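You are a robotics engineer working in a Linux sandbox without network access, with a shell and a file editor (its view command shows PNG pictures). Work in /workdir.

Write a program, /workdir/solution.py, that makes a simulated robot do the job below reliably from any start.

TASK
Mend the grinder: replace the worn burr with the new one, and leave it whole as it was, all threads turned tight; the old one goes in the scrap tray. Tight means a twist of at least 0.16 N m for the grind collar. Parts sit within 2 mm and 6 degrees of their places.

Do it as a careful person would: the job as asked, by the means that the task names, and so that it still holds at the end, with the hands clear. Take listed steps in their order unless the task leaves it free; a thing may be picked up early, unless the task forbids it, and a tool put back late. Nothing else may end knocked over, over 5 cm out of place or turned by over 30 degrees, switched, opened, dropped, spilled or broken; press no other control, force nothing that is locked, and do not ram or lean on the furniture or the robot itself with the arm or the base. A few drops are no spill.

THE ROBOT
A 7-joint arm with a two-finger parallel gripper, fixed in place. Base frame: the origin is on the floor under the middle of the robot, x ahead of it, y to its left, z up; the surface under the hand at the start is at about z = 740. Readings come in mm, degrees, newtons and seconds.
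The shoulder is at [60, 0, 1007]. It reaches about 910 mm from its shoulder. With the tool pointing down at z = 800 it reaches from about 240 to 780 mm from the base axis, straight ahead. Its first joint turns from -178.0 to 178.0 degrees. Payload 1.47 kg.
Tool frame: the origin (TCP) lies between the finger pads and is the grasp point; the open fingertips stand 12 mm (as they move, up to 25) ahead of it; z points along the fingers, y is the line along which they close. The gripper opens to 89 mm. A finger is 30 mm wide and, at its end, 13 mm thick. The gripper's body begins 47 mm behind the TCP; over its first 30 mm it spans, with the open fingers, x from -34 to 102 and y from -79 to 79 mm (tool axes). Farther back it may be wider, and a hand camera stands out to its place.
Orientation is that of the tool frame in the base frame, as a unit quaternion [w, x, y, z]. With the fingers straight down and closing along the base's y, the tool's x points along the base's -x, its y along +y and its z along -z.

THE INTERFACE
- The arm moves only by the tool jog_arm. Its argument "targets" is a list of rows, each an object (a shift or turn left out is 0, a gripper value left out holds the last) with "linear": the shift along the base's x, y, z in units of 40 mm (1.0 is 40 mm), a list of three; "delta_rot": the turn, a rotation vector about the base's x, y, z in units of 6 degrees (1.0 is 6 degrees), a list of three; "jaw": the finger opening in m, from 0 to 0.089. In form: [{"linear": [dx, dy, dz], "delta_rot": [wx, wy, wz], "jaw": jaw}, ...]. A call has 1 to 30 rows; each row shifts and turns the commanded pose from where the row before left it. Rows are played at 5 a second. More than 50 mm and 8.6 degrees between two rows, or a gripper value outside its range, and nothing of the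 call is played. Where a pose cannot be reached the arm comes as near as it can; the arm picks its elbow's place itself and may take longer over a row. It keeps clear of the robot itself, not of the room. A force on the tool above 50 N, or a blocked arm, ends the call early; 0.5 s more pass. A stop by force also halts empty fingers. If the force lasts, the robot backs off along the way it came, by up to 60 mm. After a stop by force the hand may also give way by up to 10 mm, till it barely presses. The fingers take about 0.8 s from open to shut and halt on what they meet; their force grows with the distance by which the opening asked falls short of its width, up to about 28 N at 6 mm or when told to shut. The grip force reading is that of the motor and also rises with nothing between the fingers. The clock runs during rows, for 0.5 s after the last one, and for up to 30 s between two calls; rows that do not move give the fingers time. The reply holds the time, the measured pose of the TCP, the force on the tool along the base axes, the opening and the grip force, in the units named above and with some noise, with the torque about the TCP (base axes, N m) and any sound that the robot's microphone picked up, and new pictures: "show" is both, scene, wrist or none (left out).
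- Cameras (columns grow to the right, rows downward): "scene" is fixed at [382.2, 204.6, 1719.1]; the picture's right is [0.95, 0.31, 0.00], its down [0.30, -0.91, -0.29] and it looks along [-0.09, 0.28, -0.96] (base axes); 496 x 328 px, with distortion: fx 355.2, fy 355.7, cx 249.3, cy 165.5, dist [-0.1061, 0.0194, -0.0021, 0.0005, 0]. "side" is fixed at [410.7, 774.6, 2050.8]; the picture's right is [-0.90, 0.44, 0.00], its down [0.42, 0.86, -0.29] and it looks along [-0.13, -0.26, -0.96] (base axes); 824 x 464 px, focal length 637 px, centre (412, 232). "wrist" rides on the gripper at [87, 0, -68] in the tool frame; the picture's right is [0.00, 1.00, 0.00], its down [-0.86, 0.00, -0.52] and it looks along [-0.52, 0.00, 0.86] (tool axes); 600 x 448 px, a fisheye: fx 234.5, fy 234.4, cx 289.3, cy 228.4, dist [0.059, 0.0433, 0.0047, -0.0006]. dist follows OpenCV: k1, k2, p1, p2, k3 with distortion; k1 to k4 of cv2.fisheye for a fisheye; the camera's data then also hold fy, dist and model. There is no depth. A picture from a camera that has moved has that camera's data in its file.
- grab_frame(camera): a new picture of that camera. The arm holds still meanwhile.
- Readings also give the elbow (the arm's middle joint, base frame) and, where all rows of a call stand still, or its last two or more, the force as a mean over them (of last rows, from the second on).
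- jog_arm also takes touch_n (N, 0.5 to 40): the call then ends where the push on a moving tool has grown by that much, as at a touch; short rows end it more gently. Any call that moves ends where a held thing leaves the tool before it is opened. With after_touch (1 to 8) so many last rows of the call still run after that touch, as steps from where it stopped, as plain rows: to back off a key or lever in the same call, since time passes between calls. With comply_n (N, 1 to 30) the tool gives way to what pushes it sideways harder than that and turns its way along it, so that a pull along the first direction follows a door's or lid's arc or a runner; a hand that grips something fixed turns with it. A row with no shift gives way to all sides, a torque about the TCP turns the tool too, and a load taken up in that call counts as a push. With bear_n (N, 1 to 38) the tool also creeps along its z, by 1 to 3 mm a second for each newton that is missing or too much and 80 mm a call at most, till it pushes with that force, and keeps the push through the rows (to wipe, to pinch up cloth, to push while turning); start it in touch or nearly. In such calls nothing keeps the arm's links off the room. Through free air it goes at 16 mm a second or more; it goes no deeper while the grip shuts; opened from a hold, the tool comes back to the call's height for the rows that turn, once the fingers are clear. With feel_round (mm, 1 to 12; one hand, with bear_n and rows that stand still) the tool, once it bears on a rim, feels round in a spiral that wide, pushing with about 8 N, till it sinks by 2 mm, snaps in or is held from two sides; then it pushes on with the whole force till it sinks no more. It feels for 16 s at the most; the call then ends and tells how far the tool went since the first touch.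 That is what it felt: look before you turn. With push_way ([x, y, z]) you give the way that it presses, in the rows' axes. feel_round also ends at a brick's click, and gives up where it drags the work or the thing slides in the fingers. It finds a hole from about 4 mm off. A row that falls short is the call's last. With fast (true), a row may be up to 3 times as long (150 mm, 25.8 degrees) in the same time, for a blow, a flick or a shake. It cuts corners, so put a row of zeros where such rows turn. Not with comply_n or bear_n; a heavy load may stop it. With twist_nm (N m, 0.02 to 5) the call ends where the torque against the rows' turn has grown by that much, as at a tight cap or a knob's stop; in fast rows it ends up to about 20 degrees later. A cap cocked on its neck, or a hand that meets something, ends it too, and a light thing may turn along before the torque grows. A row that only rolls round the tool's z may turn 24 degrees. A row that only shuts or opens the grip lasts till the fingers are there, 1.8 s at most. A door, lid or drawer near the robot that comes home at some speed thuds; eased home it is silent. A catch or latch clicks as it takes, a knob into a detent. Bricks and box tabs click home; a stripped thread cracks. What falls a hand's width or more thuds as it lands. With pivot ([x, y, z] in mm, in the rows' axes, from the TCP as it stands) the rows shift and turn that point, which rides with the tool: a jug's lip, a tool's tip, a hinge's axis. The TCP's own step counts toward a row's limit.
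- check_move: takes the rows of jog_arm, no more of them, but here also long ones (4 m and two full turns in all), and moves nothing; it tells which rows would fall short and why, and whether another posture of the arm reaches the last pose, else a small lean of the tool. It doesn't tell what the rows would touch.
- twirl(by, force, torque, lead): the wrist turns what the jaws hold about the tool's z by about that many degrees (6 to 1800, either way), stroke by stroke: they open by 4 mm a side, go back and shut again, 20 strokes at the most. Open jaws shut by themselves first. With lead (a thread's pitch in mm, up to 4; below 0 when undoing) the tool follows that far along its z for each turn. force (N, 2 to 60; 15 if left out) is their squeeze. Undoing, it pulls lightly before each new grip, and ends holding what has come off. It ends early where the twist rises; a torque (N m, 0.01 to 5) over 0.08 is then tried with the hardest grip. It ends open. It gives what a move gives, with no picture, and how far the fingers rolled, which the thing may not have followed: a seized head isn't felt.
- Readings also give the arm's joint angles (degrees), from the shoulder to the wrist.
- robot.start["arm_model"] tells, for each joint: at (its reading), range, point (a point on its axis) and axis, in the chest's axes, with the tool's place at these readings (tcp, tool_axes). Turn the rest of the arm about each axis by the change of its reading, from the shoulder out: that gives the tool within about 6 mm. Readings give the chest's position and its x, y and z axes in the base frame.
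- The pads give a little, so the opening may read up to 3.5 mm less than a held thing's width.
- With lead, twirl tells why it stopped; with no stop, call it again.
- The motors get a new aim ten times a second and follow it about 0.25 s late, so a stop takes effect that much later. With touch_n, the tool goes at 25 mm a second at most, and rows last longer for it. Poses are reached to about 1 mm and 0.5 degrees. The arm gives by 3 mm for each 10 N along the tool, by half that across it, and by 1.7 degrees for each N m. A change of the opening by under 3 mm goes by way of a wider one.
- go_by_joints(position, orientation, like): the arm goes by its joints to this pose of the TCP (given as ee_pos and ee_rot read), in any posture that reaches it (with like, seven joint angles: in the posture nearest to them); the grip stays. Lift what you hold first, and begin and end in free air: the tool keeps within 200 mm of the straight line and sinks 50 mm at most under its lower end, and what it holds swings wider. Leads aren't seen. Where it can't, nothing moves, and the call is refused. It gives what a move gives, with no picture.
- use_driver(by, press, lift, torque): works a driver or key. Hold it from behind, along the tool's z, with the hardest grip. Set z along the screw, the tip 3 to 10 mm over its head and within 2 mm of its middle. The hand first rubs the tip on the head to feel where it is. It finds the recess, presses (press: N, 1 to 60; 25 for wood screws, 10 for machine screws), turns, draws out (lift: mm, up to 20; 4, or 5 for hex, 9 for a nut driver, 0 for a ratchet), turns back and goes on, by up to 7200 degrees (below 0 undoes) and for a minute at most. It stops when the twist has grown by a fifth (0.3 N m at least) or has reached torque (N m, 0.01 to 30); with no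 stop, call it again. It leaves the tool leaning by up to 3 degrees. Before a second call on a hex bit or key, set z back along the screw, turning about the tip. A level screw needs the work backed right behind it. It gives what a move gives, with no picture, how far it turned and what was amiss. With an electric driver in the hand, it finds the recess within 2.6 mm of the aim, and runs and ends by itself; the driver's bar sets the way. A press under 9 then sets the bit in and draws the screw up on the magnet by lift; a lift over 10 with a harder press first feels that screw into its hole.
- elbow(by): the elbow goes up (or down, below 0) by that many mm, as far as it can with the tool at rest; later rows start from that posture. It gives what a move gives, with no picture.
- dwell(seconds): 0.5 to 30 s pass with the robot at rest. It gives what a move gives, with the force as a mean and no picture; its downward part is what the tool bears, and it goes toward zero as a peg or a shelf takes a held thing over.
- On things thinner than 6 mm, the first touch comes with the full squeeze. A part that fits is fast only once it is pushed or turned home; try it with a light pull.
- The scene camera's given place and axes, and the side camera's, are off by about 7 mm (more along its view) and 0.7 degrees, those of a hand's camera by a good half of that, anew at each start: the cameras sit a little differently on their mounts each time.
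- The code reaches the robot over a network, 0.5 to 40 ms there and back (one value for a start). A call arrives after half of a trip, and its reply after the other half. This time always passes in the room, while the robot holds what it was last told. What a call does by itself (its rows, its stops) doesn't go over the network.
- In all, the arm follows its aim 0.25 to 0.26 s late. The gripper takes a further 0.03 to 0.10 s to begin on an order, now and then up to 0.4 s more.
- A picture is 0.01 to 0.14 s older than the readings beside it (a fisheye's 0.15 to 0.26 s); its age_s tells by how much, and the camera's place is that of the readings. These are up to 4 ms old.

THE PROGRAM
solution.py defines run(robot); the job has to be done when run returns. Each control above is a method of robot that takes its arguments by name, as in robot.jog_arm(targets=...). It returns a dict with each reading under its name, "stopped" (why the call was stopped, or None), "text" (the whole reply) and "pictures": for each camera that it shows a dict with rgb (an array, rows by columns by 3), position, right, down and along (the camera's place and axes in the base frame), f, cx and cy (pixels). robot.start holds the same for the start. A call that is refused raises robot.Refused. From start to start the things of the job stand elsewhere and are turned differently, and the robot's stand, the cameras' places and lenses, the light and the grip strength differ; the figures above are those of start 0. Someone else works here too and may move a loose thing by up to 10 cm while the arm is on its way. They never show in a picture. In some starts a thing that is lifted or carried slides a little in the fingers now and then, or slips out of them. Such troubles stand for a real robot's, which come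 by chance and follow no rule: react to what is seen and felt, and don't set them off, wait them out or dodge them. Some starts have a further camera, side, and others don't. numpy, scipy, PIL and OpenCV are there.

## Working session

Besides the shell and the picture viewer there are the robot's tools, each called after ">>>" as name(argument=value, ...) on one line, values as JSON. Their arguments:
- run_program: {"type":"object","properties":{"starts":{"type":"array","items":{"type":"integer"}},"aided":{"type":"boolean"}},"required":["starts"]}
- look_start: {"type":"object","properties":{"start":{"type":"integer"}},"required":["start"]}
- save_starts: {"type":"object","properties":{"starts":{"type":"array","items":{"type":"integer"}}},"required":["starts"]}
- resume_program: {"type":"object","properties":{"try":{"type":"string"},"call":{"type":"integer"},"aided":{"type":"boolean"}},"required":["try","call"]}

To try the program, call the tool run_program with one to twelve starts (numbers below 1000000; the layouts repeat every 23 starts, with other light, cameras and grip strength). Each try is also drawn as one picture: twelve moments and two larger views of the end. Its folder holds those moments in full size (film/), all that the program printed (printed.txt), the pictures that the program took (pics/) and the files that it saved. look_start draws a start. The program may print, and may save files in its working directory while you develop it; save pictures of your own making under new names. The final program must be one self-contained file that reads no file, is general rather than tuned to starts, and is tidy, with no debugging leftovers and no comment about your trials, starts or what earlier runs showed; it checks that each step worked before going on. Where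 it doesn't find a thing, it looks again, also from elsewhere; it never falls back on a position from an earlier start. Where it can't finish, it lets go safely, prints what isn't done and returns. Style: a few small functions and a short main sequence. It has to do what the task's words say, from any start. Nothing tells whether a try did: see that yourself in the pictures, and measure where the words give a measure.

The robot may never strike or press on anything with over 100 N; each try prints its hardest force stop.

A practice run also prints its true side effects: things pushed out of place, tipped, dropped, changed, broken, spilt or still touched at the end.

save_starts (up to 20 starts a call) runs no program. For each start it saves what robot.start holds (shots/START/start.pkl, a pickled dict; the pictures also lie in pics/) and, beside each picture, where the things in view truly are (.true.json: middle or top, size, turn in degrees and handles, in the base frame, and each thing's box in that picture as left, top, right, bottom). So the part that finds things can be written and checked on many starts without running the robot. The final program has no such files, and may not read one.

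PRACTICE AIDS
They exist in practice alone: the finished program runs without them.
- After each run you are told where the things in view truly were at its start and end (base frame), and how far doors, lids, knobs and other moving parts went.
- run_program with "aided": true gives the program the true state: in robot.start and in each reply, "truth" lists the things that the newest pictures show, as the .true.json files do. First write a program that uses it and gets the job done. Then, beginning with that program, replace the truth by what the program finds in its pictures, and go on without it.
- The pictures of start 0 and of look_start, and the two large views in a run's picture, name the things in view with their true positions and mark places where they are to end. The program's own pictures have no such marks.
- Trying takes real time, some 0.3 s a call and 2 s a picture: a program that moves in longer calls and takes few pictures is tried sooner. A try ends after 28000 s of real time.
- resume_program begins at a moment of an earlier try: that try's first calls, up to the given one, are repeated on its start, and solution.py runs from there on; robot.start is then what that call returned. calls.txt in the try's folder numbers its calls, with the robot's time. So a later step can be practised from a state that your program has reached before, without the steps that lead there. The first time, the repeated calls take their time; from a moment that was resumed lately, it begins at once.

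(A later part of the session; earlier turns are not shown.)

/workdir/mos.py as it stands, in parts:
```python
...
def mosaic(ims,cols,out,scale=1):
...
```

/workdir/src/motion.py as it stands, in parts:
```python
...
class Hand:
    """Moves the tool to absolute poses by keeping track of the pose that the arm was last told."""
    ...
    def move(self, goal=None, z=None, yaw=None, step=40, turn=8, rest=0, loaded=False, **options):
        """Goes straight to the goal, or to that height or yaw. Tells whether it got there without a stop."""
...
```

```bash
cd /workdir && ls runs/041_start147 runs/041_start147/film && sed -n 1,3p runs/041_start147/calls.txt | cut -c1-300 && awk 'NR>=95 && NR<=290' runs/041_start147/calls.txt | cut -c1-170
```

```text
runs/041_start147:
calls.txt
film
film.png
pics
printed.txt
solution.py

runs/041_start147/film:
00_0s.png
01_40s.png
02_62s.png
03_94s.png
04_134s.png
05_178s.png
06_261s.png
07_334s.png
08_471s.png
09_645s.png
10_715s.png
11_817s.png
1 1.1 s check_move
2 4.3 s jog_arm
3 5.2 s jog_arm
95 93.8 s jog_arm
96 95.1 s jog_arm
97 96.6 s jog_arm
98 98.4 s jog_arm
99 99.5 s jog_arm
100 100.8 s jog_arm
101 100.8 s check_move
102 102.2 s jog_arm
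103 104.3 s jog_arm
104 105.2 s jog_arm
105 105.2 s grab_frame
106 105.3 s check_move
107 106.0 s jog_arm
108 106.9 s jog_arm
109 106.9 s grab_frame
110 107.1 s check_move
111 108.0 s jog_arm
112 110.1 s jog_arm
113 111.2 s jog_arm
114 113.0 s jog_arm
115 113.8 s jog_arm
116 113.9 s grab_frame
117 113.9 s check_move
118 113.9 s check_move
119 115.0 s jog_arm
120 117.7 s jog_arm
121 118.6 s jog_arm
122 118.6 s grab_frame
123 118.7 s check_move
124 120.3 s jog_arm
125 121.2 s jog_arm
126 121.2 s grab_frame
127 122.7 s jog_arm
128 126.8 s jog_arm
129 127.5 s jog_arm
130 129.2 s jog_arm
131 130.1 s jog_arm
132 130.1 s grab_frame
133 132.4 s jog_arm
134 133.1 s jog_arm
135 133.8 s jog_arm
136 134.5 s jog_arm
137 135.2 s jog_arm
138 135.9 s jog_arm
139 137.4 s jog_arm
140 143.1 s jog_arm
141 144.7 s jog_arm
142 147.8 s jog_arm
143 148.5 s jog_arm
144 149.8 s jog_arm
145 155.5 s jog_arm
146 156.6 s jog_arm
147 159.8 s jog_arm
148 160.5 s jog_arm
149 162.1 s jog_arm
150 167.8 s jog_arm
151 168.9 s jog_arm
152 172.1 s jog_arm
153 172.8 s jog_arm
154 173.5 s jog_arm
155 174.2 s jog_arm
156 174.9 s jog_arm
157 175.6 s jog_arm
158 176.3 s jog_arm
159 177.6 s jog_arm
160 183.3 s jog_arm
161 184.6 s jog_arm
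162 186.3 s jog_arm
163 186.4 s check_move
164 187.4 s jog_arm
165 189.2 s jog_arm
166 190.5 s jog_arm
167 192.2 s jog_arm
168 192.9 s jog_arm
169 192.9 s check_move
170 192.9 s check_move
171 197.4 s jog_arm
172 198.3 s jog_arm
173 198.3 s grab_frame
174 198.3 s check_move
175 199.9 s jog_arm
176 200.8 s jog_arm
177 200.8 s grab_frame
178 200.8 s check_move
179 201.7 s jog_arm
180 201.7 s grab_frame
181 202.7 s jog_arm
182 206.8 s jog_arm
183 207.5 s jog_arm
184 209.2 s jog_arm
185 210.1 s jog_arm
186 210.1 s grab_frame
187 212.2 s jog_arm
188 212.9 s jog_arm
189 213.7 s jog_arm
190 214.3 s jog_arm
191 215.2 s jog_arm
192 215.9 s jog_arm
193 216.6 s jog_arm
194 218.1 s jog_arm
195 227.0 s jog_arm
196 228.1 s jog_arm
197 231.3 s jog_arm
198 232.0 s jog_arm
199 232.7 s jog_arm
200 233.4 s jog_arm
201 234.1 s jog_arm
202 234.8 s jog_arm
203 236.3 s jog_arm
204 245.2 s jog_arm
205 246.8 s jog_arm
206 249.9 s jog_arm
207 250.6 s jog_arm
208 252.1 s jog_arm
209 261.4 s jog_arm
210 262.9 s jog_arm
211 266.0 s jog_arm
212 266.7 s jog_arm
213 267.4 s jog_arm
214 268.1 s jog_arm
215 269.6 s jog_arm
216 278.5 s jog_arm
217 279.7 s jog_arm
218 280.9 s jog_arm
219 284.0 s jog_arm
220 284.7 s jog_arm
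221 285.4 s jog_arm
222 286.1 s jog_arm
223 286.8 s jog_arm
224 287.5 s jog_arm
225 288.8 s jog_arm
226 298.1 s jog_arm
227 299.2 s jog_arm
228 300.8 s jog_arm
229 303.9 s jog_arm
230 304.6 s jog_arm
231 305.3 s jog_arm
232 306.0 s jog_arm
233 306.7 s jog_arm
234 308.2 s jog_arm
235 317.1 s jog_arm
236 318.3 s jog_arm
237 319.6 s jog_arm
238 322.8 s jog_arm
239 323.5 s jog_arm
240 324.2 s jog_arm
241 325.7 s jog_arm
242 334.2 s jog_arm
243 335.4 s jog_arm
244 336.9 s jog_arm
245 339.4 s jog_arm
246 340.1 s jog_arm
247 340.1 s check_move
248 340.1 s check_move
249 341.0 s jog_arm
250 345.5 s jog_arm
251 346.4 s jog_arm
252 346.4 s grab_frame
253 346.4 s check_move
254 347.9 s jog_arm
255 348.8 s jog_arm
256 348.8 s grab_frame
257 348.9 s check_move
258 349.6 s jog_arm
259 350.5 s jog_arm
260 350.5 s grab_frame
261 351.7 s jog_arm
262 355.8 s jog_arm
263 356.5 s jog_arm
264 358.2 s jog_arm
265 359.1 s jog_arm
266 359.1 s grab_frame
267 361.2 s jog_arm
268 361.9 s jog_arm
269 362.6 s jog_arm
270 363.3 s jog_arm
271 364.0 s jog_arm
272 364.7 s jog_arm
273 365.4 s jog_arm
274 366.9 s jog_arm
275 376.2 s jog_arm
276 377.4 s jog_arm
277 380.5 s jog_arm
278 381.2 s jog_arm
279 382.5 s jog_arm
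280 391.8 s jog_arm
281 392.9 s jog_arm
282 396.0 s jog_arm
283 396.7 s jog_arm
284 397.4 s jog_arm
285 398.1 s jog_arm
286 399.0 s jog_arm
287 400.3 s jog_arm
288 409.2 s jog_arm
289 410.5 s jog_arm
290 413.6 s jog_arm
```

View /workdir/runs/041_start146/film.png

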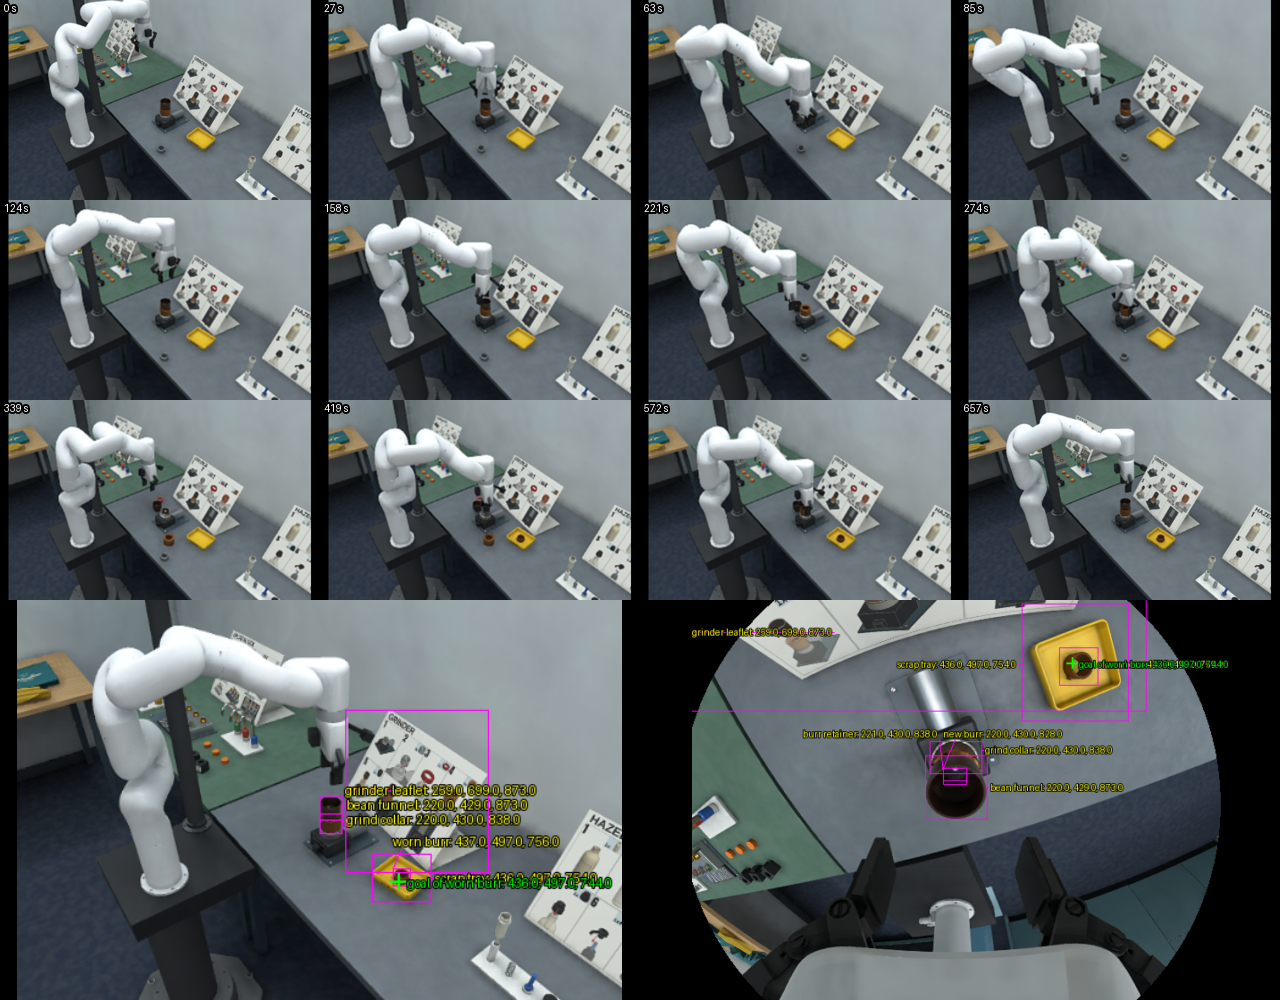

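```bash
cd /workdir && ls runs/041_start146/pics | grep png | head -50 | tr '\n' ' '; echo; cat mk.sh; cat src/ins.py; cat src/dbg.py; ls src; cat runs/041_start146/pics/$(ls runs/041_start146/pics | grep json | sed -n 5p)
```

```text
000_scene.png 000_side.png 000_wrist.png 005_wrist.png 009_wrist.png 014_wrist.png 018_wrist.png 023_wrist.png 028_wrist.png 032_wrist.png 037_wrist.png 042_wrist.png 046_wrist.png 051_wrist.png 055_wrist.png 060_wrist.png 064_wrist.png 069_wrist.png 073_wrist.png 081_wrist.png 087_wrist.png 092_wrist.png 096_wrist.png 101_wrist.png 105_wrist.png 110_wrist.png 114_wrist.png 118_wrist.png 123_wrist.png 128_wrist.png 133_wrist.png 138_wrist.png 143_wrist.png 147_wrist.png 152_wrist.png 156_wrist.png 161_wrist.png 165_wrist.png 169_wrist.png 177_wrist.png 181_wrist.png 189_wrist.png 196_wrist.png 200_wrist.png 206_wrist.png 225_wrist.png 233_wrist.png 239_wrist.png 243_wrist.png 250_wrist.png 
#!/bin/bash
cd /workdir; cat "${@/#/src/}" > solution.py; python3 -m py_compile solution.py

def instrument():
    import functools
    np.set_printoptions(suppress=True, precision=1, linewidth=200)
    def fmt(r): return f'{r.score:.2f} {r.middle} {r.tilt} {r.bearing}' if isinstance(r, Match) else r
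    def true(part):
        t = TRUTH.get(part.name)
        return None if t is None else (np.array([*t['centre'][:2], t['foot_top_z'][1]]), t['yaw'], t['tilt'], t['call'])
    def wrap(name):
        fn = getattr(Mender, name)
        def call(self, *a, **k):
            label = name + ' ' + ' '.join(x.name for x in a if isinstance(x, Part))
            log('>>', label, self.carried.name if self.carried else '')
            try:
                r = fn(self, *a, **k)
            except Trouble as t:
                if not getattr(t, 'said', 0): log('!! TROUBLE in', label, ':', t); t.said = 1
                raise
            if name == 'find':
                t = true(a[0]); p = self.places[a[0]]
                log('== found', a[0].name, p, 'err', None if t is None else (p - t[0], 'yaw', t[1], 'tilt', t[2], 'call', t[3]), 'facing', round(self.facing[a[0]], 1), 'pose', r[3:5])
            if name == 'find_tumbled': t = TRUTH.get(a[0].name, {}); log('== tumbled', a[0].name, fmt(r), 'true', t.get('centre'), t.get('tilt'))
            if name == 'free_place': log('== free', r)
            if name == 'learn_grinder':
                t = true(FUNNEL); log('== axis', self.axis, None if t is None else self.axis - t[0], self.mount); log('== mount', np.r_[self.mount, self.axis].round(3).tolist())
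            if name == 'look_at_tray': log('== tray', r.middle, r.filled)
            if name == 'find_slots': log('== slots', self.slots)
            return r
        setattr(Mender, name, call)
    for n in 'learn_grinder survey find look_at_tray find_slots lift free_place find_tumbled set_upright tip_over put_down insert unscrew tighten let_go take_off scrap_worn_burr put_on release uncover_and_check find_askew'.split(): wrap(n)
    def wrapf(name):
        fn = globals()[name]
        def call(*a, **k):
            r = fn(*a, **k); log('   ..', name, *[x.name if isinstance(x, Part) else x for x in a[1:4]], '->', fmt(r)); return r
        globals()[name] = call
    for n in 'find_face cross_sight is_bare match_outline'.split(): wrapf(n)
    move0 = Hand.move
    def move(self, goal=None, **k):
        r = move0(self, goal, **k)
        if k.get('step') == 2.5 and k.get('touch_n') == 4 and self.pose[2] > goal[2] + 2.2: log('== blocked', self.held.name.split()[1], round(self.pose[2] - goal[2], 1))
        return r
    Hand.move = move
    open0 = Hand.open
    def open_(self, o):
        if self.held is COLLAR and self.reply['torque'][2] > 0.12: log('== twist', self.reply['torque'][2])
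        return open0(self, o)
    Hand.open = open_


# ---------------------------------------------------------------- practice wrapper
import json as _json, time as _time, traceback as _tb
_LOG = None
TRUTH = {}
def log(*a):
    print(*a, file=_LOG); _LOG.flush()
class Spy:
    def __init__(s, robot):
        s._r, s.start, s.Refused, s.n = robot, robot.start, robot.Refused, 0
        s._truth(robot.start)
    def _truth(s, r):
        if r.get('pictures') and r.get('truth'):
            for t in r['truth']:
                if 'centre' in t: TRUTH[t['name']] = dict(t, call=s.n)
            with open('truth.jsonl', 'a') as f:
                f.write(_json.dumps(dict(call=s.n, pos=r.get('ee_pos'), rot=r.get('ee_rot'), width=r.get('width'), truth=r['truth'])) + '\n')
    def __getattr__(s, name):
        fn = getattr(s._r, name)
        def call(**kw):
            s.n += 1
            r = fn(**kw); s._truth(r)
            opts = {k: v for k, v in kw.items() if k != 'targets'}
            head = f"#{s.n} {name} n={len(kw.get('targets', []))} {opts if opts else ''}"
            if name == 'jog_arm':
                w, x, y, z = r['ee_rot']
                a = (Rotation.from_quat([x, y, z, w]) * POINTING_DOWN.inv()).as_euler('ZYX', degrees=True)
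                head += f" t={r['clock']:.1f} p={r['ee_pos']} a={a.round(1).tolist()} j7={r['joint angles'][6]} F={r.get('mean force', r['ft_force'])} T={r['torque']} w={r['width']} {(r['stopped'] or '')[:110]}"
            log(head)
            known = ('clock', 'ee_pos', 'ee_rot', 'ft_force', 'torque', 'width', 'grip_force', 'joint angles', 'elbow', 'chest', 'joints allow', 'mean force', 'stopped', 'stops so far', 'hardest press of base, trunk or arm so far: 0 ', 'taken', 'every row')
            for l in r.get('text', '').split('\n'):
                if l and not l.startswith(known): log('      |', l[:300])
            return r
        return call
_run = run
def run(robot):
    global _LOG
    _LOG = open('log.txt', 'w'); t0 = _time.process_time()
    try:
        if 'instrument' in globals(): instrument()
        _run(Spy(robot))
    except Exception:
        log(_tb.format_exc()); print('CRASH', _tb.format_exc()[-400:])
    log('cpu', round(_time.process_time() - t0, 1))
dbg.py
head.py
ins.py
job.py
job0.py
job1.py
job2.py
job3.py
job4.py
motion.py
motion0.py
motion1.py
plan.py
vision.py
vision0.py
vision1.py
x1.py
x2.py
x3.py
x4.py
x5.py
x6.py
x7.py
{"position": [287.7, 371.6, 1117.7], "right": [-0.6507, -0.7593, 0.0016], "down": [-0.6484, 0.5568, 0.5193], "along": [-0.3952, 0.3367, -0.8547], "f": 234.5, "cx": 289.3, "cy": 228.4, "fy": 234.4, "dist": [0.059, 0.0433, 0.0047, -0.0006], "model": "fisheye", "age_s": 0.216}
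```

```bash
cd /workdir && cat rep.py; cat t34.py | head -60; cat mos.py
```

```text
"""compact report on a batch of runs: python3 rep.py 018"""
import sys,glob,re,json,numpy as np
np.set_printoptions(suppress=True,precision=1,linewidth=200)
for b in sys.argv[1:]:
  for d in sorted(glob.glob(f'runs/{b}_*'),key=lambda s:int(s.split('start')[1])):
    L=open(d+'/log.txt').read().split('\n'); o=[]; cur=''; ctx=''; call=0; tries=0
    for l in L:
        if l.startswith('#'): call=int(l.split()[0][1:])
        if l.startswith('>>'):
            ctx=l[3:].strip()
            if ctx.startswith('survey') and call>55: o.append(f'sv{call}')
        if l.startswith('== axis'): o.append('ax'+re.findall(r'\[.*?\]',l)[1] if 'None' not in l else 'ax?')
        if l.startswith('!!'): o.append(f'\n     !!{call} '+l[14:].replace('the ',''))
        if 'passed its limit' in l and l.startswith('#'): o.append(f'FORCE@{call}')
        if 'heard' in l: o.append(l.split('heard:')[1].strip()+f'@{call}')
        if 'out of reach' in l and 'TROUBLE' not in l and '| ' in l and 'row' not in l[:14]: o.append(f'reach@{call}')
        if ctx.startswith('insert') and 'n=2 ' in l and 'touch' not in l: pass
        if l.startswith('== blocked'): o.append(l[3:]+f'@{call}')
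        if l.startswith('   .. is_bare') and 'False' in l: o.append(f'notbare@{call}')
        if l.startswith('   .. cross_sight') and l.endswith('None'): o.append(f'nocross@{call}')
        if l.startswith('== tumbled'): o.append(l[3:]+f'@{call}')
        if l.startswith('== twist'): o.append(l[3:])
        if l.startswith('== found') and 'array' in l:
            e=np.array(eval(re.search(r'array\((\[.*?\])\)',l)[1]))
            if np.abs(e).max()>1.35: o.append(f'err {l.split()[3]}{e}@{call}')
        if l.startswith('Traceback'): o.append('CRASH')
    print(d[5:],f'calls {call}',*o,'|',open(d+'/printed.txt').read().strip().split(chr(10))[-1][:30])
from lib import *
import glob,re,ast,sys
for d in sorted(sum((glob.glob(f'runs/{b}_*') for b in sys.argv[1:]),[])):
    o=[]
    for l in open(d+'/log.txt'):
        if l.startswith('#') and 'jog_arm' in l:
            p=np.array(ast.literal_eval(re.search(r'p=(\[.*?\])',l)[1])); a=ast.literal_eval(re.search(r'a=(\[.*?\])',l)[1]); j=float(re.search(r'j7=(\S+)',l)[1])
            if abs(a[1])<3: o.append((int(l.split()[0][1:]),(j-(easy_yaw(p)-a[0])+180)%360-180,apart(p,SHOULDER),easy_yaw(p)+180))
    o=np.array(o); ch=np.array_split(o,22)
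    print(d[5:].ljust(13),' '.join(f'{c[abs(c[:,1]).argmax(),1]:4.0f}' for c in ch),' rmin',round(o[:,2].min()),'azmax',round(o[:,3].max()))
import cv2,numpy as np,sys,pickle
def mosaic(ims,cols,out,scale=1):
    h=max(i.shape[0] for i in ims); w=max(i.shape[1] for i in ims)
    rows=(len(ims)+cols-1)//cols
    M=np.zeros((rows*h,cols*w,3),np.uint8)
    for k,i in enumerate(ims):
        M[k//cols*h:k//cols*h+i.shape[0],k%cols*w:k%cols*w+i.shape[1]]=i
    if scale!=1: M=cv2.resize(M,None,fx=scale,fy=scale,interpolation=cv2.INTER_CUBIC if scale>1 else cv2.INTER_AREA)
    cv2.imwrite(out,M)
```

```bash
cd /workdir && ./mk.sh head.py vision.py motion.py job.py ins.py dbg.py && python3 - <<'E'
import cv2,glob
from mos import mosaic
fs=['005','009','014','042','046','051','055','060','064','069','073','081']
ims=[]
for f in fs:
    i=cv2.imread(f'runs/041_start146/pics/{f}_wrist.png'); cv2.putText(i,f,(10,30),0,1,(0,255,255),2); ims.append(i)
mosaic(ims,4,'v/m146.png',0.7)
E
```

```text
(no output)
```

View /workdir/v/m146.png

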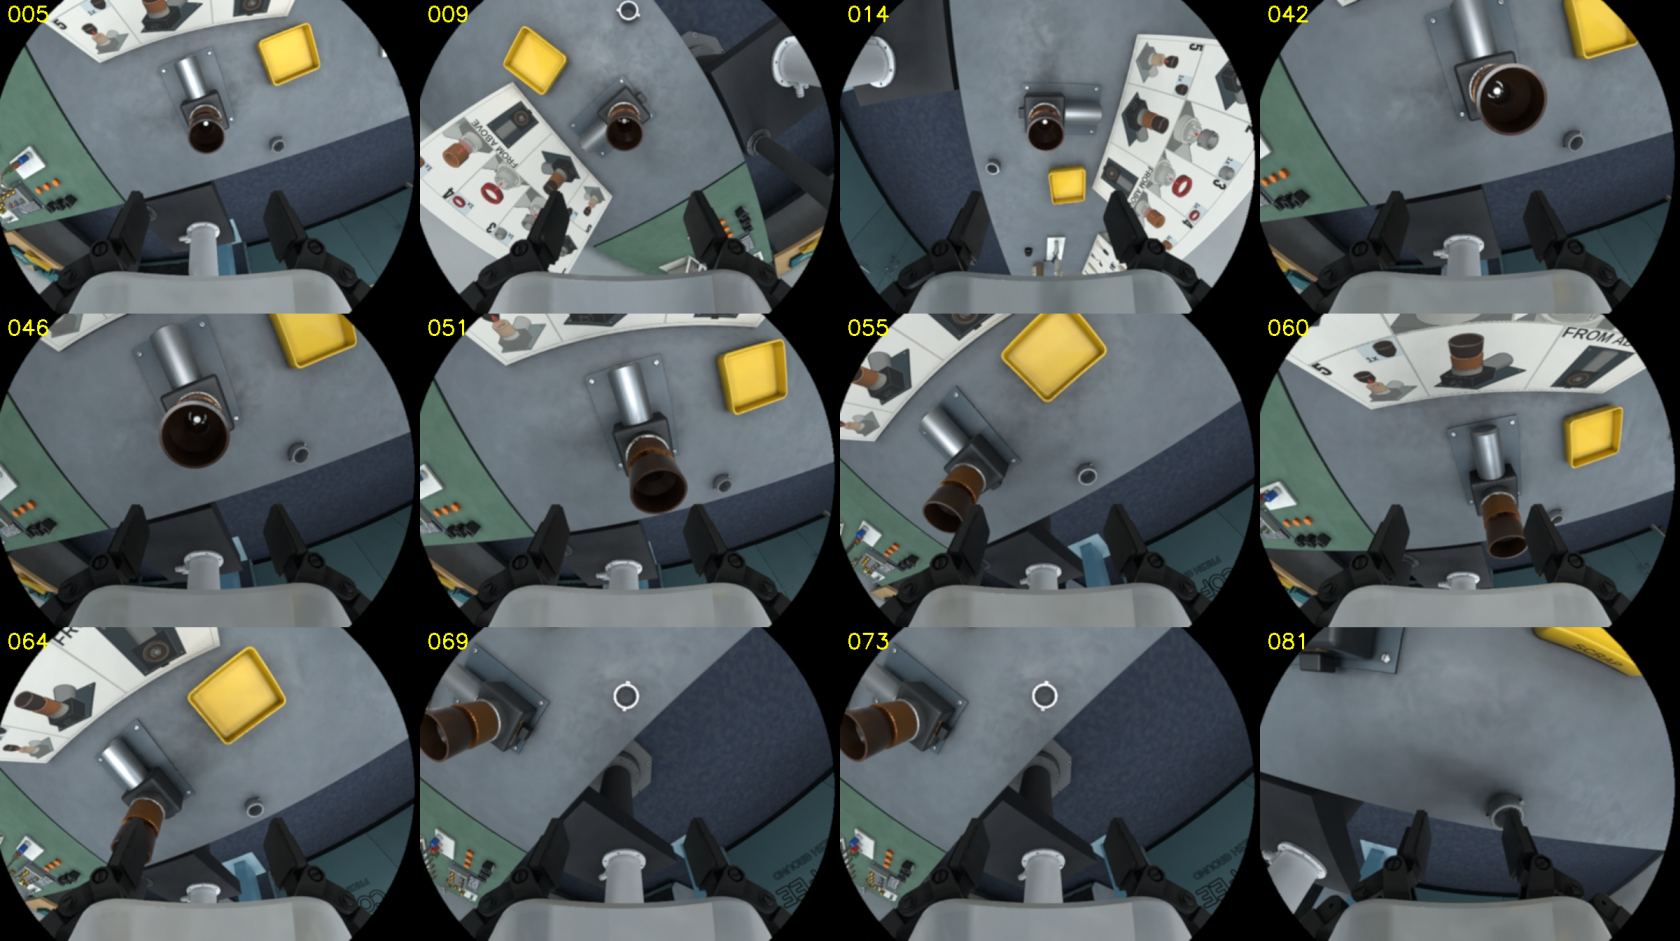

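>>> run_program(starts=[146,147], aided=true)

```text
start 146: the program ran to its end; ended at 610 s after 544 calls; force stops 0; side effects: none; picture: runs/042_start146/film.png
truly, at the start (base frame, mm): new burr middle [371.0, 290.0, 752.0], turned 36.0 degrees; bean funnel middle [220.0, 430.0, 873.0], turned 0.0 degrees; grind collar middle [220.0, 430.0, 837.0], turned 0.0 degrees; worn burr middle [220.0, 430.0, 828.0], turned 0.0 degrees; scrap tray top [436.0, 497.0, 744.0], turned 7.0 degrees
truly, at the end (base frame, mm): new burr middle [220.0, 430.0, 828.0], turned 2.0 degrees; burr retainer middle [220.0, 431.0, 838.0], turned 2.0 degrees; bean funnel middle [220.0, 429.0, 873.0], turned -1.0 degrees; grind collar middle [220.0, 430.0, 838.0], turned 1.0 degrees; worn burr middle [438.0, 497.0, 756.0], turned 44.0 degrees; scrap tray top [436.0, 498.0, 744.0], turned 7.0 degrees; grinder leaflet middle [259.0, 699.0, 873.0], turned -7.0 degrees; scrap tray middle [436.0, 498.0, 754.0], turned 7.0 degrees
Trying again, as the grind collar does not go in.
The grinder is mended, with its grind collar tightened to 0.28 N m.

start 147: the program ran to its end; ended at 559 s after 517 calls; force stops 0; side effects: none; picture: runs/042_start147/film.png
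truly, at the start (base frame, mm): new burr middle [401.0, 510.0, 752.0], turned -11.0 degrees; burr retainer middle [170.0, 530.0, 838.0], turned 0.0 degrees; bean funnel middle [170.0, 530.0, 873.0], turned 0.0 degrees; grind collar middle [170.0, 530.0, 837.0], turned 0.0 degrees; worn burr middle [170.0, 530.0, 828.0], turned 0.0 degrees; scrap tray top [295.0, 689.0, 744.0], turned 18.0 degrees
truly, at the end (base frame, mm): new burr middle [170.0, 531.0, 828.0], turned 0.0 degrees; bean funnel middle [170.0, 531.0, 873.0], turned 0.0 degrees; grind collar middle [170.0, 530.0, 838.0], turned 1.0 degrees; worn burr middle [295.0, 688.0, 756.0], turned -8.0 degrees; scrap tray top [295.0, 689.0, 744.0], turned 18.0 degrees; scrap tray middle [295.0, 689.0, 754.0], turned 18.0 degrees; grinder leaflet middle [211.0, 900.0, 873.0], turned 3.0 degrees
The grinder is mended, with its grind collar tightened to 0.28 N m.
```

```bash
cd /workdir && python3 rep.py 042 && n=$(grep -n "TROUBLE" runs/042_start146/log.txt | head -1 | cut -d: -f1) && sed -n "$((n-62)),$((n+22))p" runs/042_start146/log.txt | cut -c1-220
```

```text
042_start146 calls 544 ax[-0. -0.  0.] 
     !!371 insert  : grind collar does not go in 
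     !!381 put_down  : something is under grind collar notbare@390 twist 0.28 | The grinder is mended, with it
042_start147 calls 517 ax[0.1 0.  0. ] twist 0.28 | The grinder is mended, with it
#323 jog_arm n=1  t=342.1 p=[-14.0, 448.6, 764.0] a=[-125.6, -0.3, 0.1] j7=62.8 F=[-1.2, -0.2, 0.3] T=[0.0, 0.0, 0.01] w=65.0 
#324 jog_arm n=1  t=342.8 p=[-13.8, 448.9, 764.3] a=[-125.6, -0.2, 0.2] j7=62.8 F=[0.4, -0.5, 0.1] T=[-0.02, 0.01, 0.0] w=65.0 
#325 jog_arm n=3  t=344.3 p=[-13.9, 449.2, 765.4] a=[-125.6, -0.1, -0.1] j7=62.8 F=[-0.06, -0.53, 1.62] T=[-0.03, 0.0, -0.03] w=45.9 
#326 jog_arm n=6 {'touch_n': 15} t=346.1 p=[-13.5, 448.0, 790.3] a=[-125.6, -0.1, -0.1] j7=59.6 F=[-0.1, -0.3, -0.5] T=[0.01, -0.03, 0.01] w=45.9 
>> insert  burr retainer
#327 jog_arm n=4  t=347.4 p=[-14.3, 447.3, 900.0] a=[-125.6, -0.1, -0.1] j7=46.7 F=[-0.2, -0.7, -0.1] T=[-0.01, 0.01, 0.0] w=45.9 
#328 jog_arm n=8  t=349.5 p=[220.0, 432.4, 901.9] a=[-125.6, 0.2, -0.0] j7=16.9 F=[0.2, -0.6, 0.6] T=[-0.03, 0.02, 0.01] w=45.9 
#329 jog_arm n=7 {'touch_n': 4} t=351.4 p=[219.4, 429.3, 868.3] a=[-125.6, 0.2, -0.0] j7=18.7 F=[0.0, -0.7, -0.8] T=[0.02, -0.02, -0.01] w=45.9 
#330 jog_arm n=1  t=352.1 p=[219.5, 429.4, 868.7] a=[-125.6, 0.2, -0.0] j7=18.6 F=[0.0, -0.2, -0.5] T=[0.04, 0.03, 0.0] w=45.9 
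#331 jog_arm n=1  t=352.8 p=[220.1, 430.4, 868.7] a=[-125.6, 0.2, -0.0] j7=18.7 F=[0.6, 0.2, -0.4] T=[0.01, -0.03, -0.01] w=45.9 
#332 jog_arm n=6 {'touch_n': 4} t=354.7 p=[220.0, 429.6, 858.2] a=[-125.6, 0.2, -0.0] j7=19.3 F=[-2.1, -0.6, 1.0] T=[0.0, 0.0, 0.05] w=45.9 stopped in row 6: the force on the tool changed by as much as was asked; the com
#333 jog_arm n=1  t=355.4 p=[220.6, 430.2, 859.5] a=[-125.1, -0.3, -0.0] j7=18.8 F=[-0.6, 0.5, -0.7] T=[0.0, 0.01, -0.02] w=45.9 
#334 jog_arm n=1  t=356.1 p=[219.6, 430.2, 858.9] a=[-125.4, 0.1, 0.1] j7=19.3 F=[-0.9, -0.2, 0.0] T=[0.01, 0.0, 0.0] w=45.9 
#335 jog_arm n=1  t=356.8 p=[220.2, 430.4, 859.0] a=[-125.4, 0.0, 0.0] j7=19.2 F=[-0.5, -0.2, 0.1] T=[0.02, -0.03, 0.01] w=45.9 
>> release  burr retainer
#336 jog_arm n=2  t=358.1 p=[219.4, 430.8, 858.7] a=[-125.4, 0.0, 0.0] j7=19.4 F=[-0.13, 0.1, -0.23] T=[0.01, 0.01, 0.01] w=65.1 
#337 jog_arm n=4  t=359.4 p=[220.2, 430.7, 889.4] a=[-125.5, 0.1, 0.1] j7=17.2 F=[0.9, -0.4, 0.0] T=[-0.03, -0.02, -0.01] w=65.1 
>> find burr retainer 
#338 check_move n=2 
#339 jog_arm n=1  t=360.2 p=[220.6, 431.2, 895.5] a=[-125.5, 0.0, 0.0] j7=16.9 F=[-0.2, -0.1, 1.8] T=[0.0, 0.01, 0.02] w=65.1 
#340 jog_arm n=3  t=361.3 p=[191.0, 348.3, 896.6] a=[-110.4, -0.1, -0.1] j7=-8.0 F=[-0.4, -0.5, 0.0] T=[0.02, -0.03, 0.0] w=65.1 
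#341 jog_arm n=2  t=362.2 p=[191.2, 349.0, 896.7] a=[-110.4, -0.2, -0.1] j7=-7.8 F=[-0.03, 0.05, 0.08] T=[-0.05, 0.02, 0.01] w=65.1 
#342 grab_frame n=0 {'camera': 'wrist'}
   .. find_face burr retainer [220. 430. 844.] 26 -> [219.8 430.9 842.8]
#343 jog_arm n=2  t=363.2 p=[191.2, 349.0, 896.6] a=[-110.4, -0.2, -0.1] j7=-7.8 F=[0.24, -0.15, 0.2] T=[-0.01, 0.01, 0.01] w=65.1 
#344 jog_arm n=3  t=364.3 p=[220.6, 430.1, 896.1] a=[-110.4, -0.3, -0.1] j7=1.8 F=[-0.6, 0.2, -0.4] T=[-0.02, 0.02, 0.0] w=65.1 
#345 jog_arm n=2  t=365.2 p=[219.5, 430.9, 933.3] a=[-110.5, 0.1, 0.1] j7=0.2 F=[-0.9, 0.5, 0.0] T=[-0.01, 0.01, -0.01] w=65.1 
#346 jog_arm n=1 {'touch_n': 6} t=366.9 p=[219.7, 430.6, 902.0] a=[-110.4, -0.1, -0.1] j7=1.5 F=[-0.1, -0.8, 0.1] T=[0.0, -0.01, 0.01] w=65.1 
#347 jog_arm n=2  t=367.9 p=[219.8, 430.7, 902.5] a=[-110.4, 0.1, -0.1] j7=1.5 F=[0.04, 0.03, 0.09] T=[0.01, 0.05, 0.01] w=65.1 
#348 grab_frame n=0 {'camera': 'wrist'}
   .. cross_sight burr retainer [219.8 430.9 844. ] -> [219.8 430.9 844. ]
== found burr retainer [219.8 430.9 844. ] err (array([-0.2, -0.1,  0. ]), 'yaw', 2.0, 'tilt', 0, 'call', 348) facing 0.0 pose [-110.3    0. ]
>> put_on grind collar 
>> find grind collar 
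#349 check_move n=2 
#350 jog_arm n=7  t=369.8 p=[28.8, 452.6, 896.9] a=[-86.1, -0.1, 0.2] j7=2.2 F=[-0.6, 0.2, -0.3] T=[0.0, 0.0, 0.03] w=65.1 
#351 jog_arm n=2  t=370.7 p=[29.1, 452.8, 897.4] a=[-86.1, -0.0, 0.2] j7=2.1 F=[0.0, 0.07, 0.23] T=[0.02, -0.02, -0.02] w=65.1 
#352 grab_frame n=0 {'camera': 'wrist'}
   .. find_face grind collar [ 21.5 538.4 779. ] 130 -> [ 21.5 538.3 775.3]
#353 check_move n=2 
#354 jog_arm n=2  t=372.1 p=[28.9, 453.1, 897.3] a=[-86.1, -0.1, 0.1] j7=2.1 F=[0.36, 0.26, -0.09] T=[-0.02, 0.0, 0.03] w=76.0 
#355 jog_arm n=3  t=373.2 p=[22.4, 538.7, 895.0] a=[-70.4, -0.4, -0.1] j7=-3.0 F=[0.5, 1.8, -0.4] T=[-0.02, -0.03, 0.0] w=76.0 
#356 jog_arm n=3  t=374.3 p=[22.7, 537.3, 845.0] a=[-70.5, -0.2, -0.1] j7=-0.3 F=[0.3, 1.2, -0.1] T=[0.04, 0.01, -0.01] w=76.0 
#357 jog_arm n=1 {'touch_n': 6} t=376.0 p=[22.0, 537.8, 814.6] a=[-70.5, -0.2, -0.0] j7=1.6 F=[0.0, -0.1, 0.8] T=[0.01, -0.04, 0.02] w=76.0 
#358 jog_arm n=2  t=376.9 p=[22.2, 537.7, 814.8] a=[-70.5, -0.2, -0.0] j7=1.6 F=[-0.07, 0.02, -0.17] T=[0.02, 0.01, 0.0] w=76.0 
#359 grab_frame n=0 {'camera': 'wrist'}
   .. cross_sight grind collar [ 21.5 538.4 779. ] -> [ 21.5 538.4 779. ]
== found grind collar [ 21.5 538.4 779. ] err (array([-0.5,  0.4,  0. ]), 'yaw', 9.0, 'tilt', 0, 'call', 359) facing 1090.0 pose [-70.4   0. ]
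>> lift grind collar 
#360 jog_arm n=9 {'touch_n': 6} t=379.3 p=[21.8, 538.2, 771.4] a=[-70.5, -0.3, -0.1] j7=4.1 F=[0.0, -0.3, 0.0] T=[-0.03, 0.03, -0.03] w=76.0 
#361 jog_arm n=1  t=380.0 p=[21.6, 538.5, 769.8] a=[-70.5, -0.2, -0.1] j7=4.2 F=[-0.6, 0.3, -0.1] T=[0.02, 0.03, 0.03] w=76.0 
#362 jog_arm n=3  t=381.5 p=[21.5, 538.6, 770.4] a=[-70.6, 0.0, -0.2] j7=4.1 F=[-0.1, 0.03, -0.09] T=[0.01, 0.02, -0.01] w=58.0 
#363 jog_arm n=6 {'touch_n': 15} t=383.2 p=[20.8, 537.7, 795.9] a=[-70.5, 0.0, -0.2] j7=2.6 F=[1.5, 0.4, -0.9] T=[0.04, 0.02, -0.01] w=58.0 
>> insert  grind collar
#364 jog_arm n=4  t=384.5 p=[21.4, 538.7, 908.1] a=[-70.6, 0.0, -0.2] j7=-3.5 F=[-0.5, 0.6, -1.6] T=[-0.04, 0.0, 0.01] w=58.0 
#365 jog_arm n=8  t=386.6 p=[221.9, 429.8, 908.9] a=[-85.7, 0.2, -0.1] j7=-23.9 F=[-0.9, -0.4, -1.4] T=[-0.03, 0.04, -0.04] w=58.0 
#366 jog_arm n=10 {'touch_n': 4} t=388.9 p=[220.2, 430.3, 876.7] a=[-85.7, 0.2, -0.1] j7=-21.5 F=[-0.6, 0.4, 0.2] T=[-0.03, 0.06, 0.0] w=58.0 stopped in row 9: the force on the tool changed by as much as was asked; the c
#367 jog_arm n=2  t=389.8 p=[219.5, 430.4, 884.7] a=[-85.5, 0.1, -0.1] j7=-22.0 F=[-0.6, -0.4, -0.1] T=[-0.01, -0.01, -0.05] w=58.0 
#368 jog_arm n=5 {'touch_n': 4} t=391.0 p=[220.1, 430.2, 876.7] a=[-85.7, 0.2, -0.1] j7=-21.5 F=[0.1, 0.5, 0.2] T=[0.0, 0.02, -0.01] w=58.0 stopped in row 4: the force on the tool changed by as much as was asked; the com
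#369 jog_arm n=2  t=391.9 p=[220.0, 430.9, 883.9] a=[-85.7, 0.1, -0.1] j7=-21.9 F=[-0.4, -0.5, -0.9] T=[-0.05, -0.02, 0.02] w=58.0 
#370 jog_arm n=5 {'touch_n': 4} t=393.2 p=[220.2, 430.4, 877.0] a=[-85.7, 0.2, 0.0] j7=-21.3 F=[-0.8, 0.4, 0.0] T=[0.04, -0.11, 0.01] w=58.0 stopped in row 4: the force on the tool changed by as much as was asked; the co
#371 jog_arm n=2  t=394.1 p=[219.7, 430.0, 884.6] a=[-85.5, 0.1, -0.1] j7=-22.1 F=[0.2, 0.5, -1.3] T=[0.01, 0.01, -0.01] w=58.0 
!! TROUBLE in insert  : the grind collar does not go in
>> let_go  grind collar
>> free_place grind collar grind collar
#372 check_move n=2 
#373 check_move n=2 
#374 jog_arm n=1  t=394.9 p=[219.0, 428.7, 909.3] a=[-85.7, 0.2, -0.1] j7=-23.8 F=[-0.3, 0.5, -0.9] T=[-0.03, -0.01, -0.02] w=58.0 
#375 jog_arm n=7  t=396.8 p=[27.6, 451.0, 910.6] a=[-85.8, -0.1, 0.2] j7=0.7 F=[-1.6, 0.4, -0.2] T=[0.03, 0.01, -0.03] w=58.0 
#376 jog_arm n=2  t=397.7 p=[27.9, 450.9, 910.7] a=[-85.8, -0.1, 0.2] j7=0.6 F=[0.07, 0.0, -0.94] T=[-0.02, 0.02, 0.01] w=58.0 
#377 grab_frame n=0 {'camera': 'wrist'}
   .. is_bare [ 22. 538. 740.] -> True
== free (array([ 22., 538., 779.]), np.float64(-40.959502861090584))
>> put_down  grind collar
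#378 check_move n=2 
#379 jog_arm n=3  t=399.1 p=[21.8, 537.9, 910.1] a=[-70.9, -0.4, 0.3] j7=-1.7 F=[0.2, -0.7, -0.8] T=[-0.01, -0.01, -0.03] w=58.0 
#380 jog_arm n=4  t=400.4 p=[20.6, 538.3, 805.5] a=[-70.9, -0.2, 0.3] j7=4.3 F=[-0.7, 0.3, -1.1] T=[0.01, 0.0, -0.01] w=58.0 
#381 jog_arm n=5 {'touch_n': 4} t=401.8 p=[21.8, 538.4, 794.5] a=[-70.9, -0.2, 0.3] j7=4.8 F=[-0.2, -0.4, -0.3] T=[0.03, -0.01, 0.03] w=58.0 stopped in row 4: the force on the tool changed by as much as was asked; the co
!! TROUBLE in put_down  : something is under the grind collar
>> release  grind collar
#382 jog_arm n=2  t=402.9 p=[21.8, 538.5, 794.5] a=[-70.9, -0.2, 0.3] j7=4.8 F=[-0.05, -0.28, 0.02] T=[-0.03, 0.0, -0.01] w=75.9 
#383 jog_arm n=4  t=404.2 p=[22.0, 538.0, 825.0] a=[-70.9, -0.1, 0.3] j7=2.9 F=[-1.1, -0.1, 0.6] T=[0.0, 0.01, -0.01] w=75.9 
#384 jog_arm n=8 {'touch_n': 15} t=407.6 p=[22.1, 538.1, 896.6] a=[-70.9, -0.1, 0.3] j7=-1.2 F=[0.7, -0.5, -0.8] T=[-0.01, -0.04, 0.02] w=75.9 
#385 jog_arm n=1  t=408.3 p=[22.0, 537.9, 895.6] a=[-70.9, -0.0, -0.4] j7=-1.8 F=[-0.3, 0.3, -0.2] T=[0.02, 0.0, 0.02] w=75.9 
>> put_on grind collar 
```

```bash
cd /workdir && cat src/x7.py; cat src/x5.py | head -60
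```

```text
def run(robot):
    np.set_printoptions(suppress=True, precision=1)
    class R:
        start = robot.jog_arm(targets=[STILL])
        jog_arm = robot.jog_arm; check_move = robot.check_move
    h = Hand(R)
    def show(tag): print(tag, h.pose, h.reply['joint angles'], h.reply['elbow'], h.reply['stopped'], [l for l in h.reply['text'].split('\n') if 'leant' in l or 'elbow ' in l])
    show('start')
    goal = np.array([20, 390, 915, -84, 0, 0.])
    h.move(goal, step=30); show('again')
    h.move(goal, step=30); show('again')
    h.move(goal, step=10); show('again slow')
    for by in (60, 60):
        try:
            h.reply = robot.elbow(by=by); show(('elbow', by))
        except robot.Refused as e: print('refused', e)
    h.move(goal, step=30); show('again')
    h.move(np.array([120, 480, 1050, -97, 0, 0.]), step=30); show('axis')
    h.reply = robot.elbow(by=60); show('elbow')
    h.move(goal, step=30); show('again')

def run(robot):
    """puts tumbled parts in awkward places, then lets the program recover them"""
    np.set_printoptions(suppress=True, precision=1)
    m = Mender(robot); h = m.hand
    m.insist(m.find_grinder); m.insist(m.find, NEW_BURR)
    for p in (FUNNEL, COLLAR, RETAINER): m.insist(m.take_off, p)
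    m.insist(m.scrap_worn_burr); m.insist(m.find_slots)
    def state(part):
        robot.grab_frame(camera='scene'); robot.grab_frame(camera='wrist'); t = TRUTH[part.name]; return t['centre'], t['tilt']
    for part, quarters, rel, fyaw in PLAN:
        try:
            m.survey(); place = m.places[part]; yaw = m.working_yaw(place, part, True)
            if yaw is None: place, yaw = m.free_place(part, True)
            pose = m.find(part)
            if quarters:
                m.lift(part, pose); m.lower(pose_for(place, m.offset, yaw, m.pitch)); m.carried, m.places[part] = None, place
                hs = [part.height / 2, part.radius, part.height / 2]
                for k in range(abs(quarters)):
                    m.tip_over(part, np.r_[place[:2], TABLE + hs[k]], 90 * np.sign(quarters), hs[k + 1])
                m.let_go(); match = match_outline(m.look_down_on(place), part, place, 50, []); m.places[part] = np.r_[match.middle[:2], TABLE + part.height]
                log('== tumbled harness', match)
                pose = m.tumbled_grip(part, match)
            old = m.places[part]; m.lift(part, pose)
            goal = np.r_[m.axis[:2] + rel, old[2]]
            m.lower(pose_for(goal, m.offset, nearest_turn(fyaw, easy_yaw(goal), 180), m.pitch)); m.release(h.reply['width'] + 8)
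            m.places[part] = old
            m.let_go(); h.move(z=950); a = goal; n = robot.n; log('TIPPED', part.name, a)
            m.insist(lambda: m.lift(part, m.find(part)))
            m.put_down(m.free_place(part)[0], opening_for(part)); m.insist(m.find, part); h.move(z=950)
            print(part.name, quarters, n, a, '->', robot.n, m.places[part])
        except Trouble as t:
            print('trouble', part.name, t); m.let_go()
```

```bash
cd /workdir && cat > src/x8.py <<'E'

def run(robot):
    np.set_printoptions(suppress=True, precision=1)
    print(robot.start['text'])
    h = Hand(robot)
    def show(tag):
        r = h.reply
        print(tag, h.pose, r['ft_force'], r['torque'], r['width'], r['joint angles'], (r['stopped'] or '')[:150])
    z = h.aim[2]
    h.move(z=z + 10, step=2.5, loaded=True, touch_n=8); show('pull'); print(h.reply['text'])
    r = robot.grab_frame(camera='wrist')
    print([ (t['name'], t.get('centre'), t.get('tilt'), t.get('yaw')) for t in r.get('truth', [])])
    h.move(z=z + 10, step=2.5, loaded=True, touch_n=8); show('pull')
    h.move(z=z + 10, step=2.5, loaded=True, touch_n=8); show('pull')
    r = robot.grab_frame(camera='wrist')
    print([ (t['name'], t.get('centre'), t.get('tilt'), t.get('yaw')) for t in r.get('truth', [])])
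E
./mk.sh head.py vision.py motion.py job.py x8.py; python3 - <<'E'
import cv2,glob
from mos import mosaic
fs=['132','173','177','186','252','266']
ims=[]
for f in fs:
    i=cv2.imread(f'runs/041_start147/pics/{f}_wrist.png')[0:330,150:450].copy(); cv2.putText(i,f,(10,30),0,1,(0,255,255),2); ims.append(i)
mosaic(ims,3,'v/m147.png',1.6)
E
```

```text
[ WARN:0@0.011] global loadsave.cpp:275 findDecoder imread_('runs/041_start147/pics/132_wrist.png'): can't open/read file: check file path/integrity
Traceback (most recent call last):
  File "<stdin>", line 6, in <module>
TypeError: 'NoneType' object is not subscriptable
```

>>> resume_program(try="041_start147", call=216, aided=true)

```text
start 147: the program ran to its end; ended at 280 s after 5 calls; force stops 0; side effects: grinder collar is still touched; picture: runs/043_start147/film.png
truly, at the start (base frame, mm): new burr middle [401.0, 510.0, 752.0], turned -11.0 degrees; burr retainer middle [170.0, 530.0, 838.0], turned 0.0 degrees; bean funnel middle [170.0, 530.0, 873.0], turned 0.0 degrees; grind collar middle [170.0, 530.0, 837.0], turned 0.0 degrees; worn burr middle [170.0, 530.0, 828.0], turned 0.0 degrees; scrap tray top [295.0, 689.0, 744.0], turned 18.0 degrees
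truly, at the end (base frame, mm): new burr middle [401.0, 510.0, 752.0], turned -11.0 degrees; burr retainer middle [170.0, 530.0, 838.0], turned 0.0 degrees; bean funnel middle [46.0, 530.0, 766.0], turned 74.0 degrees; grind collar middle [169.0, 528.0, 851.0], turned 41.0 degrees; worn burr middle [170.0, 530.0, 828.0], turned 0.0 degrees; scrap tray top [295.0, 689.0, 744.0], turned 18.0 degrees; scrap tray middle [295.0, 689.0, 754.0], turned 18.0 degrees; grinder leaflet middle [211.0, 900.0, 873.0], turned 3.0 degrees
clock: 276.8
ee_pos: [170.7, 530.0, 855.1]
ee_rot: [0.0, -0.331, 0.944, 0.001]
ft_force: [0.5, 4.8, 0.1]
mean force: [-0.53, 4.0, -0.32]
torque: [0.0, -0.01, -0.15]
width: 57.2
grip_force: 26.2
joint angles: [21.4, 44.4, 69.4, 106.1, -46.7, 64.1, -110.3]
elbow: [244.2, 124.3, 1203.7]
joints allow a turn about the tool's z of: [310.0, -70.0]
chest position: [0.0, 0.3, 1006.9]
chest axes: [[1.0, 0.0, 0.0], [0.0, 1.0, -0.0001], [0.0, 0.0001, 1.0]]
pull [169.8 528.3 864.2  38.6   0.1   0. ] [-0.2, -0.1, -1.5] [0.02, -0.02, 0.02] 57.2 [20.6, 43.6, 70.4, 106.2, -45.7, 64.9, -110.7] 
clock: 278.1
ee_pos: [169.8, 528.3, 864.2]
ee_rot: [-0.001, -0.331, 0.944, 0.0]
ft_force: [-0.2, -0.1, -1.5]
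torque: [0.02, -0.02, 0.02]
width: 57.2
grip_force: 26.0
joint angles: [20.6, 43.6, 70.4, 106.2, -45.7, 64.9, -110.7]
elbow: [241.8, 123.2, 1204.2]
joints allow a turn about the tool's z of: [310.0, -70.0]
chest position: [0.0, 0.2, 1006.9]
chest axes: [[1.0, 0.0, 0.0], [0.0, 1.0, 0.0], [0.0, 0.0, 1.0]]
[('new burr', [401.0, 510.0, 752.0], 0, -11.0), ('burr retainer', [170.0, 530.0, 838.0], 0, 0.0), ('bean funnel', [46.0, 530.0, 766.0], 0, 74.0), ('grind collar', [169.0, 528.0, 851.0], 0, 41.0), ('worn burr', [170.0, 530.0, 828.0], 0, 0.0), ('scrap tray', None, None, 18.0), ('scrap tray', [295.0, 689.0, 754.0], 0, 18.0), ('grinder leaflet', [211.0, 900.0, 873.0], 0, 3.0)]
pull [169.8 528.4 864.1  38.5   0.    0. ] [0.2, -0.2, -0.6] [0.0, 0.04, -0.04] 57.2 [20.6, 43.6, 70.4, 106.2, -45.7, 64.9, -110.7] 
pull [169.8 528.4 864.1  38.5   0.    0. ] [0.7, -0.8, -1.2] [-0.01, -0.01, 0.0] 57.2 [20.6, 43.6, 70.4, 106.2, -45.7, 64.9, -110.7] 
[('new burr', [401.0, 510.0, 752.0], 0, -11.0), ('burr retainer', [170.0, 530.0, 838.0], 0, 0.0), ('bean funnel', [46.0, 530.0, 766.0], 0, 74.0), ('grind collar', [169.0, 528.0, 851.0], 0, 41.0), ('worn burr', [170.0, 530.0, 828.0], 0, 0.0), ('scrap tray', None, None, 18.0), ('scrap tray', [295.0, 689.0, 754.0], 0, 18.0), ('grinder leaflet', [211.0, 900.0, 873.0], 0, 3.0)]
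```

View /workdir/v/m147.png

```text
The path /workdir/v/m147.png does not exist. Please provide a valid path.
```

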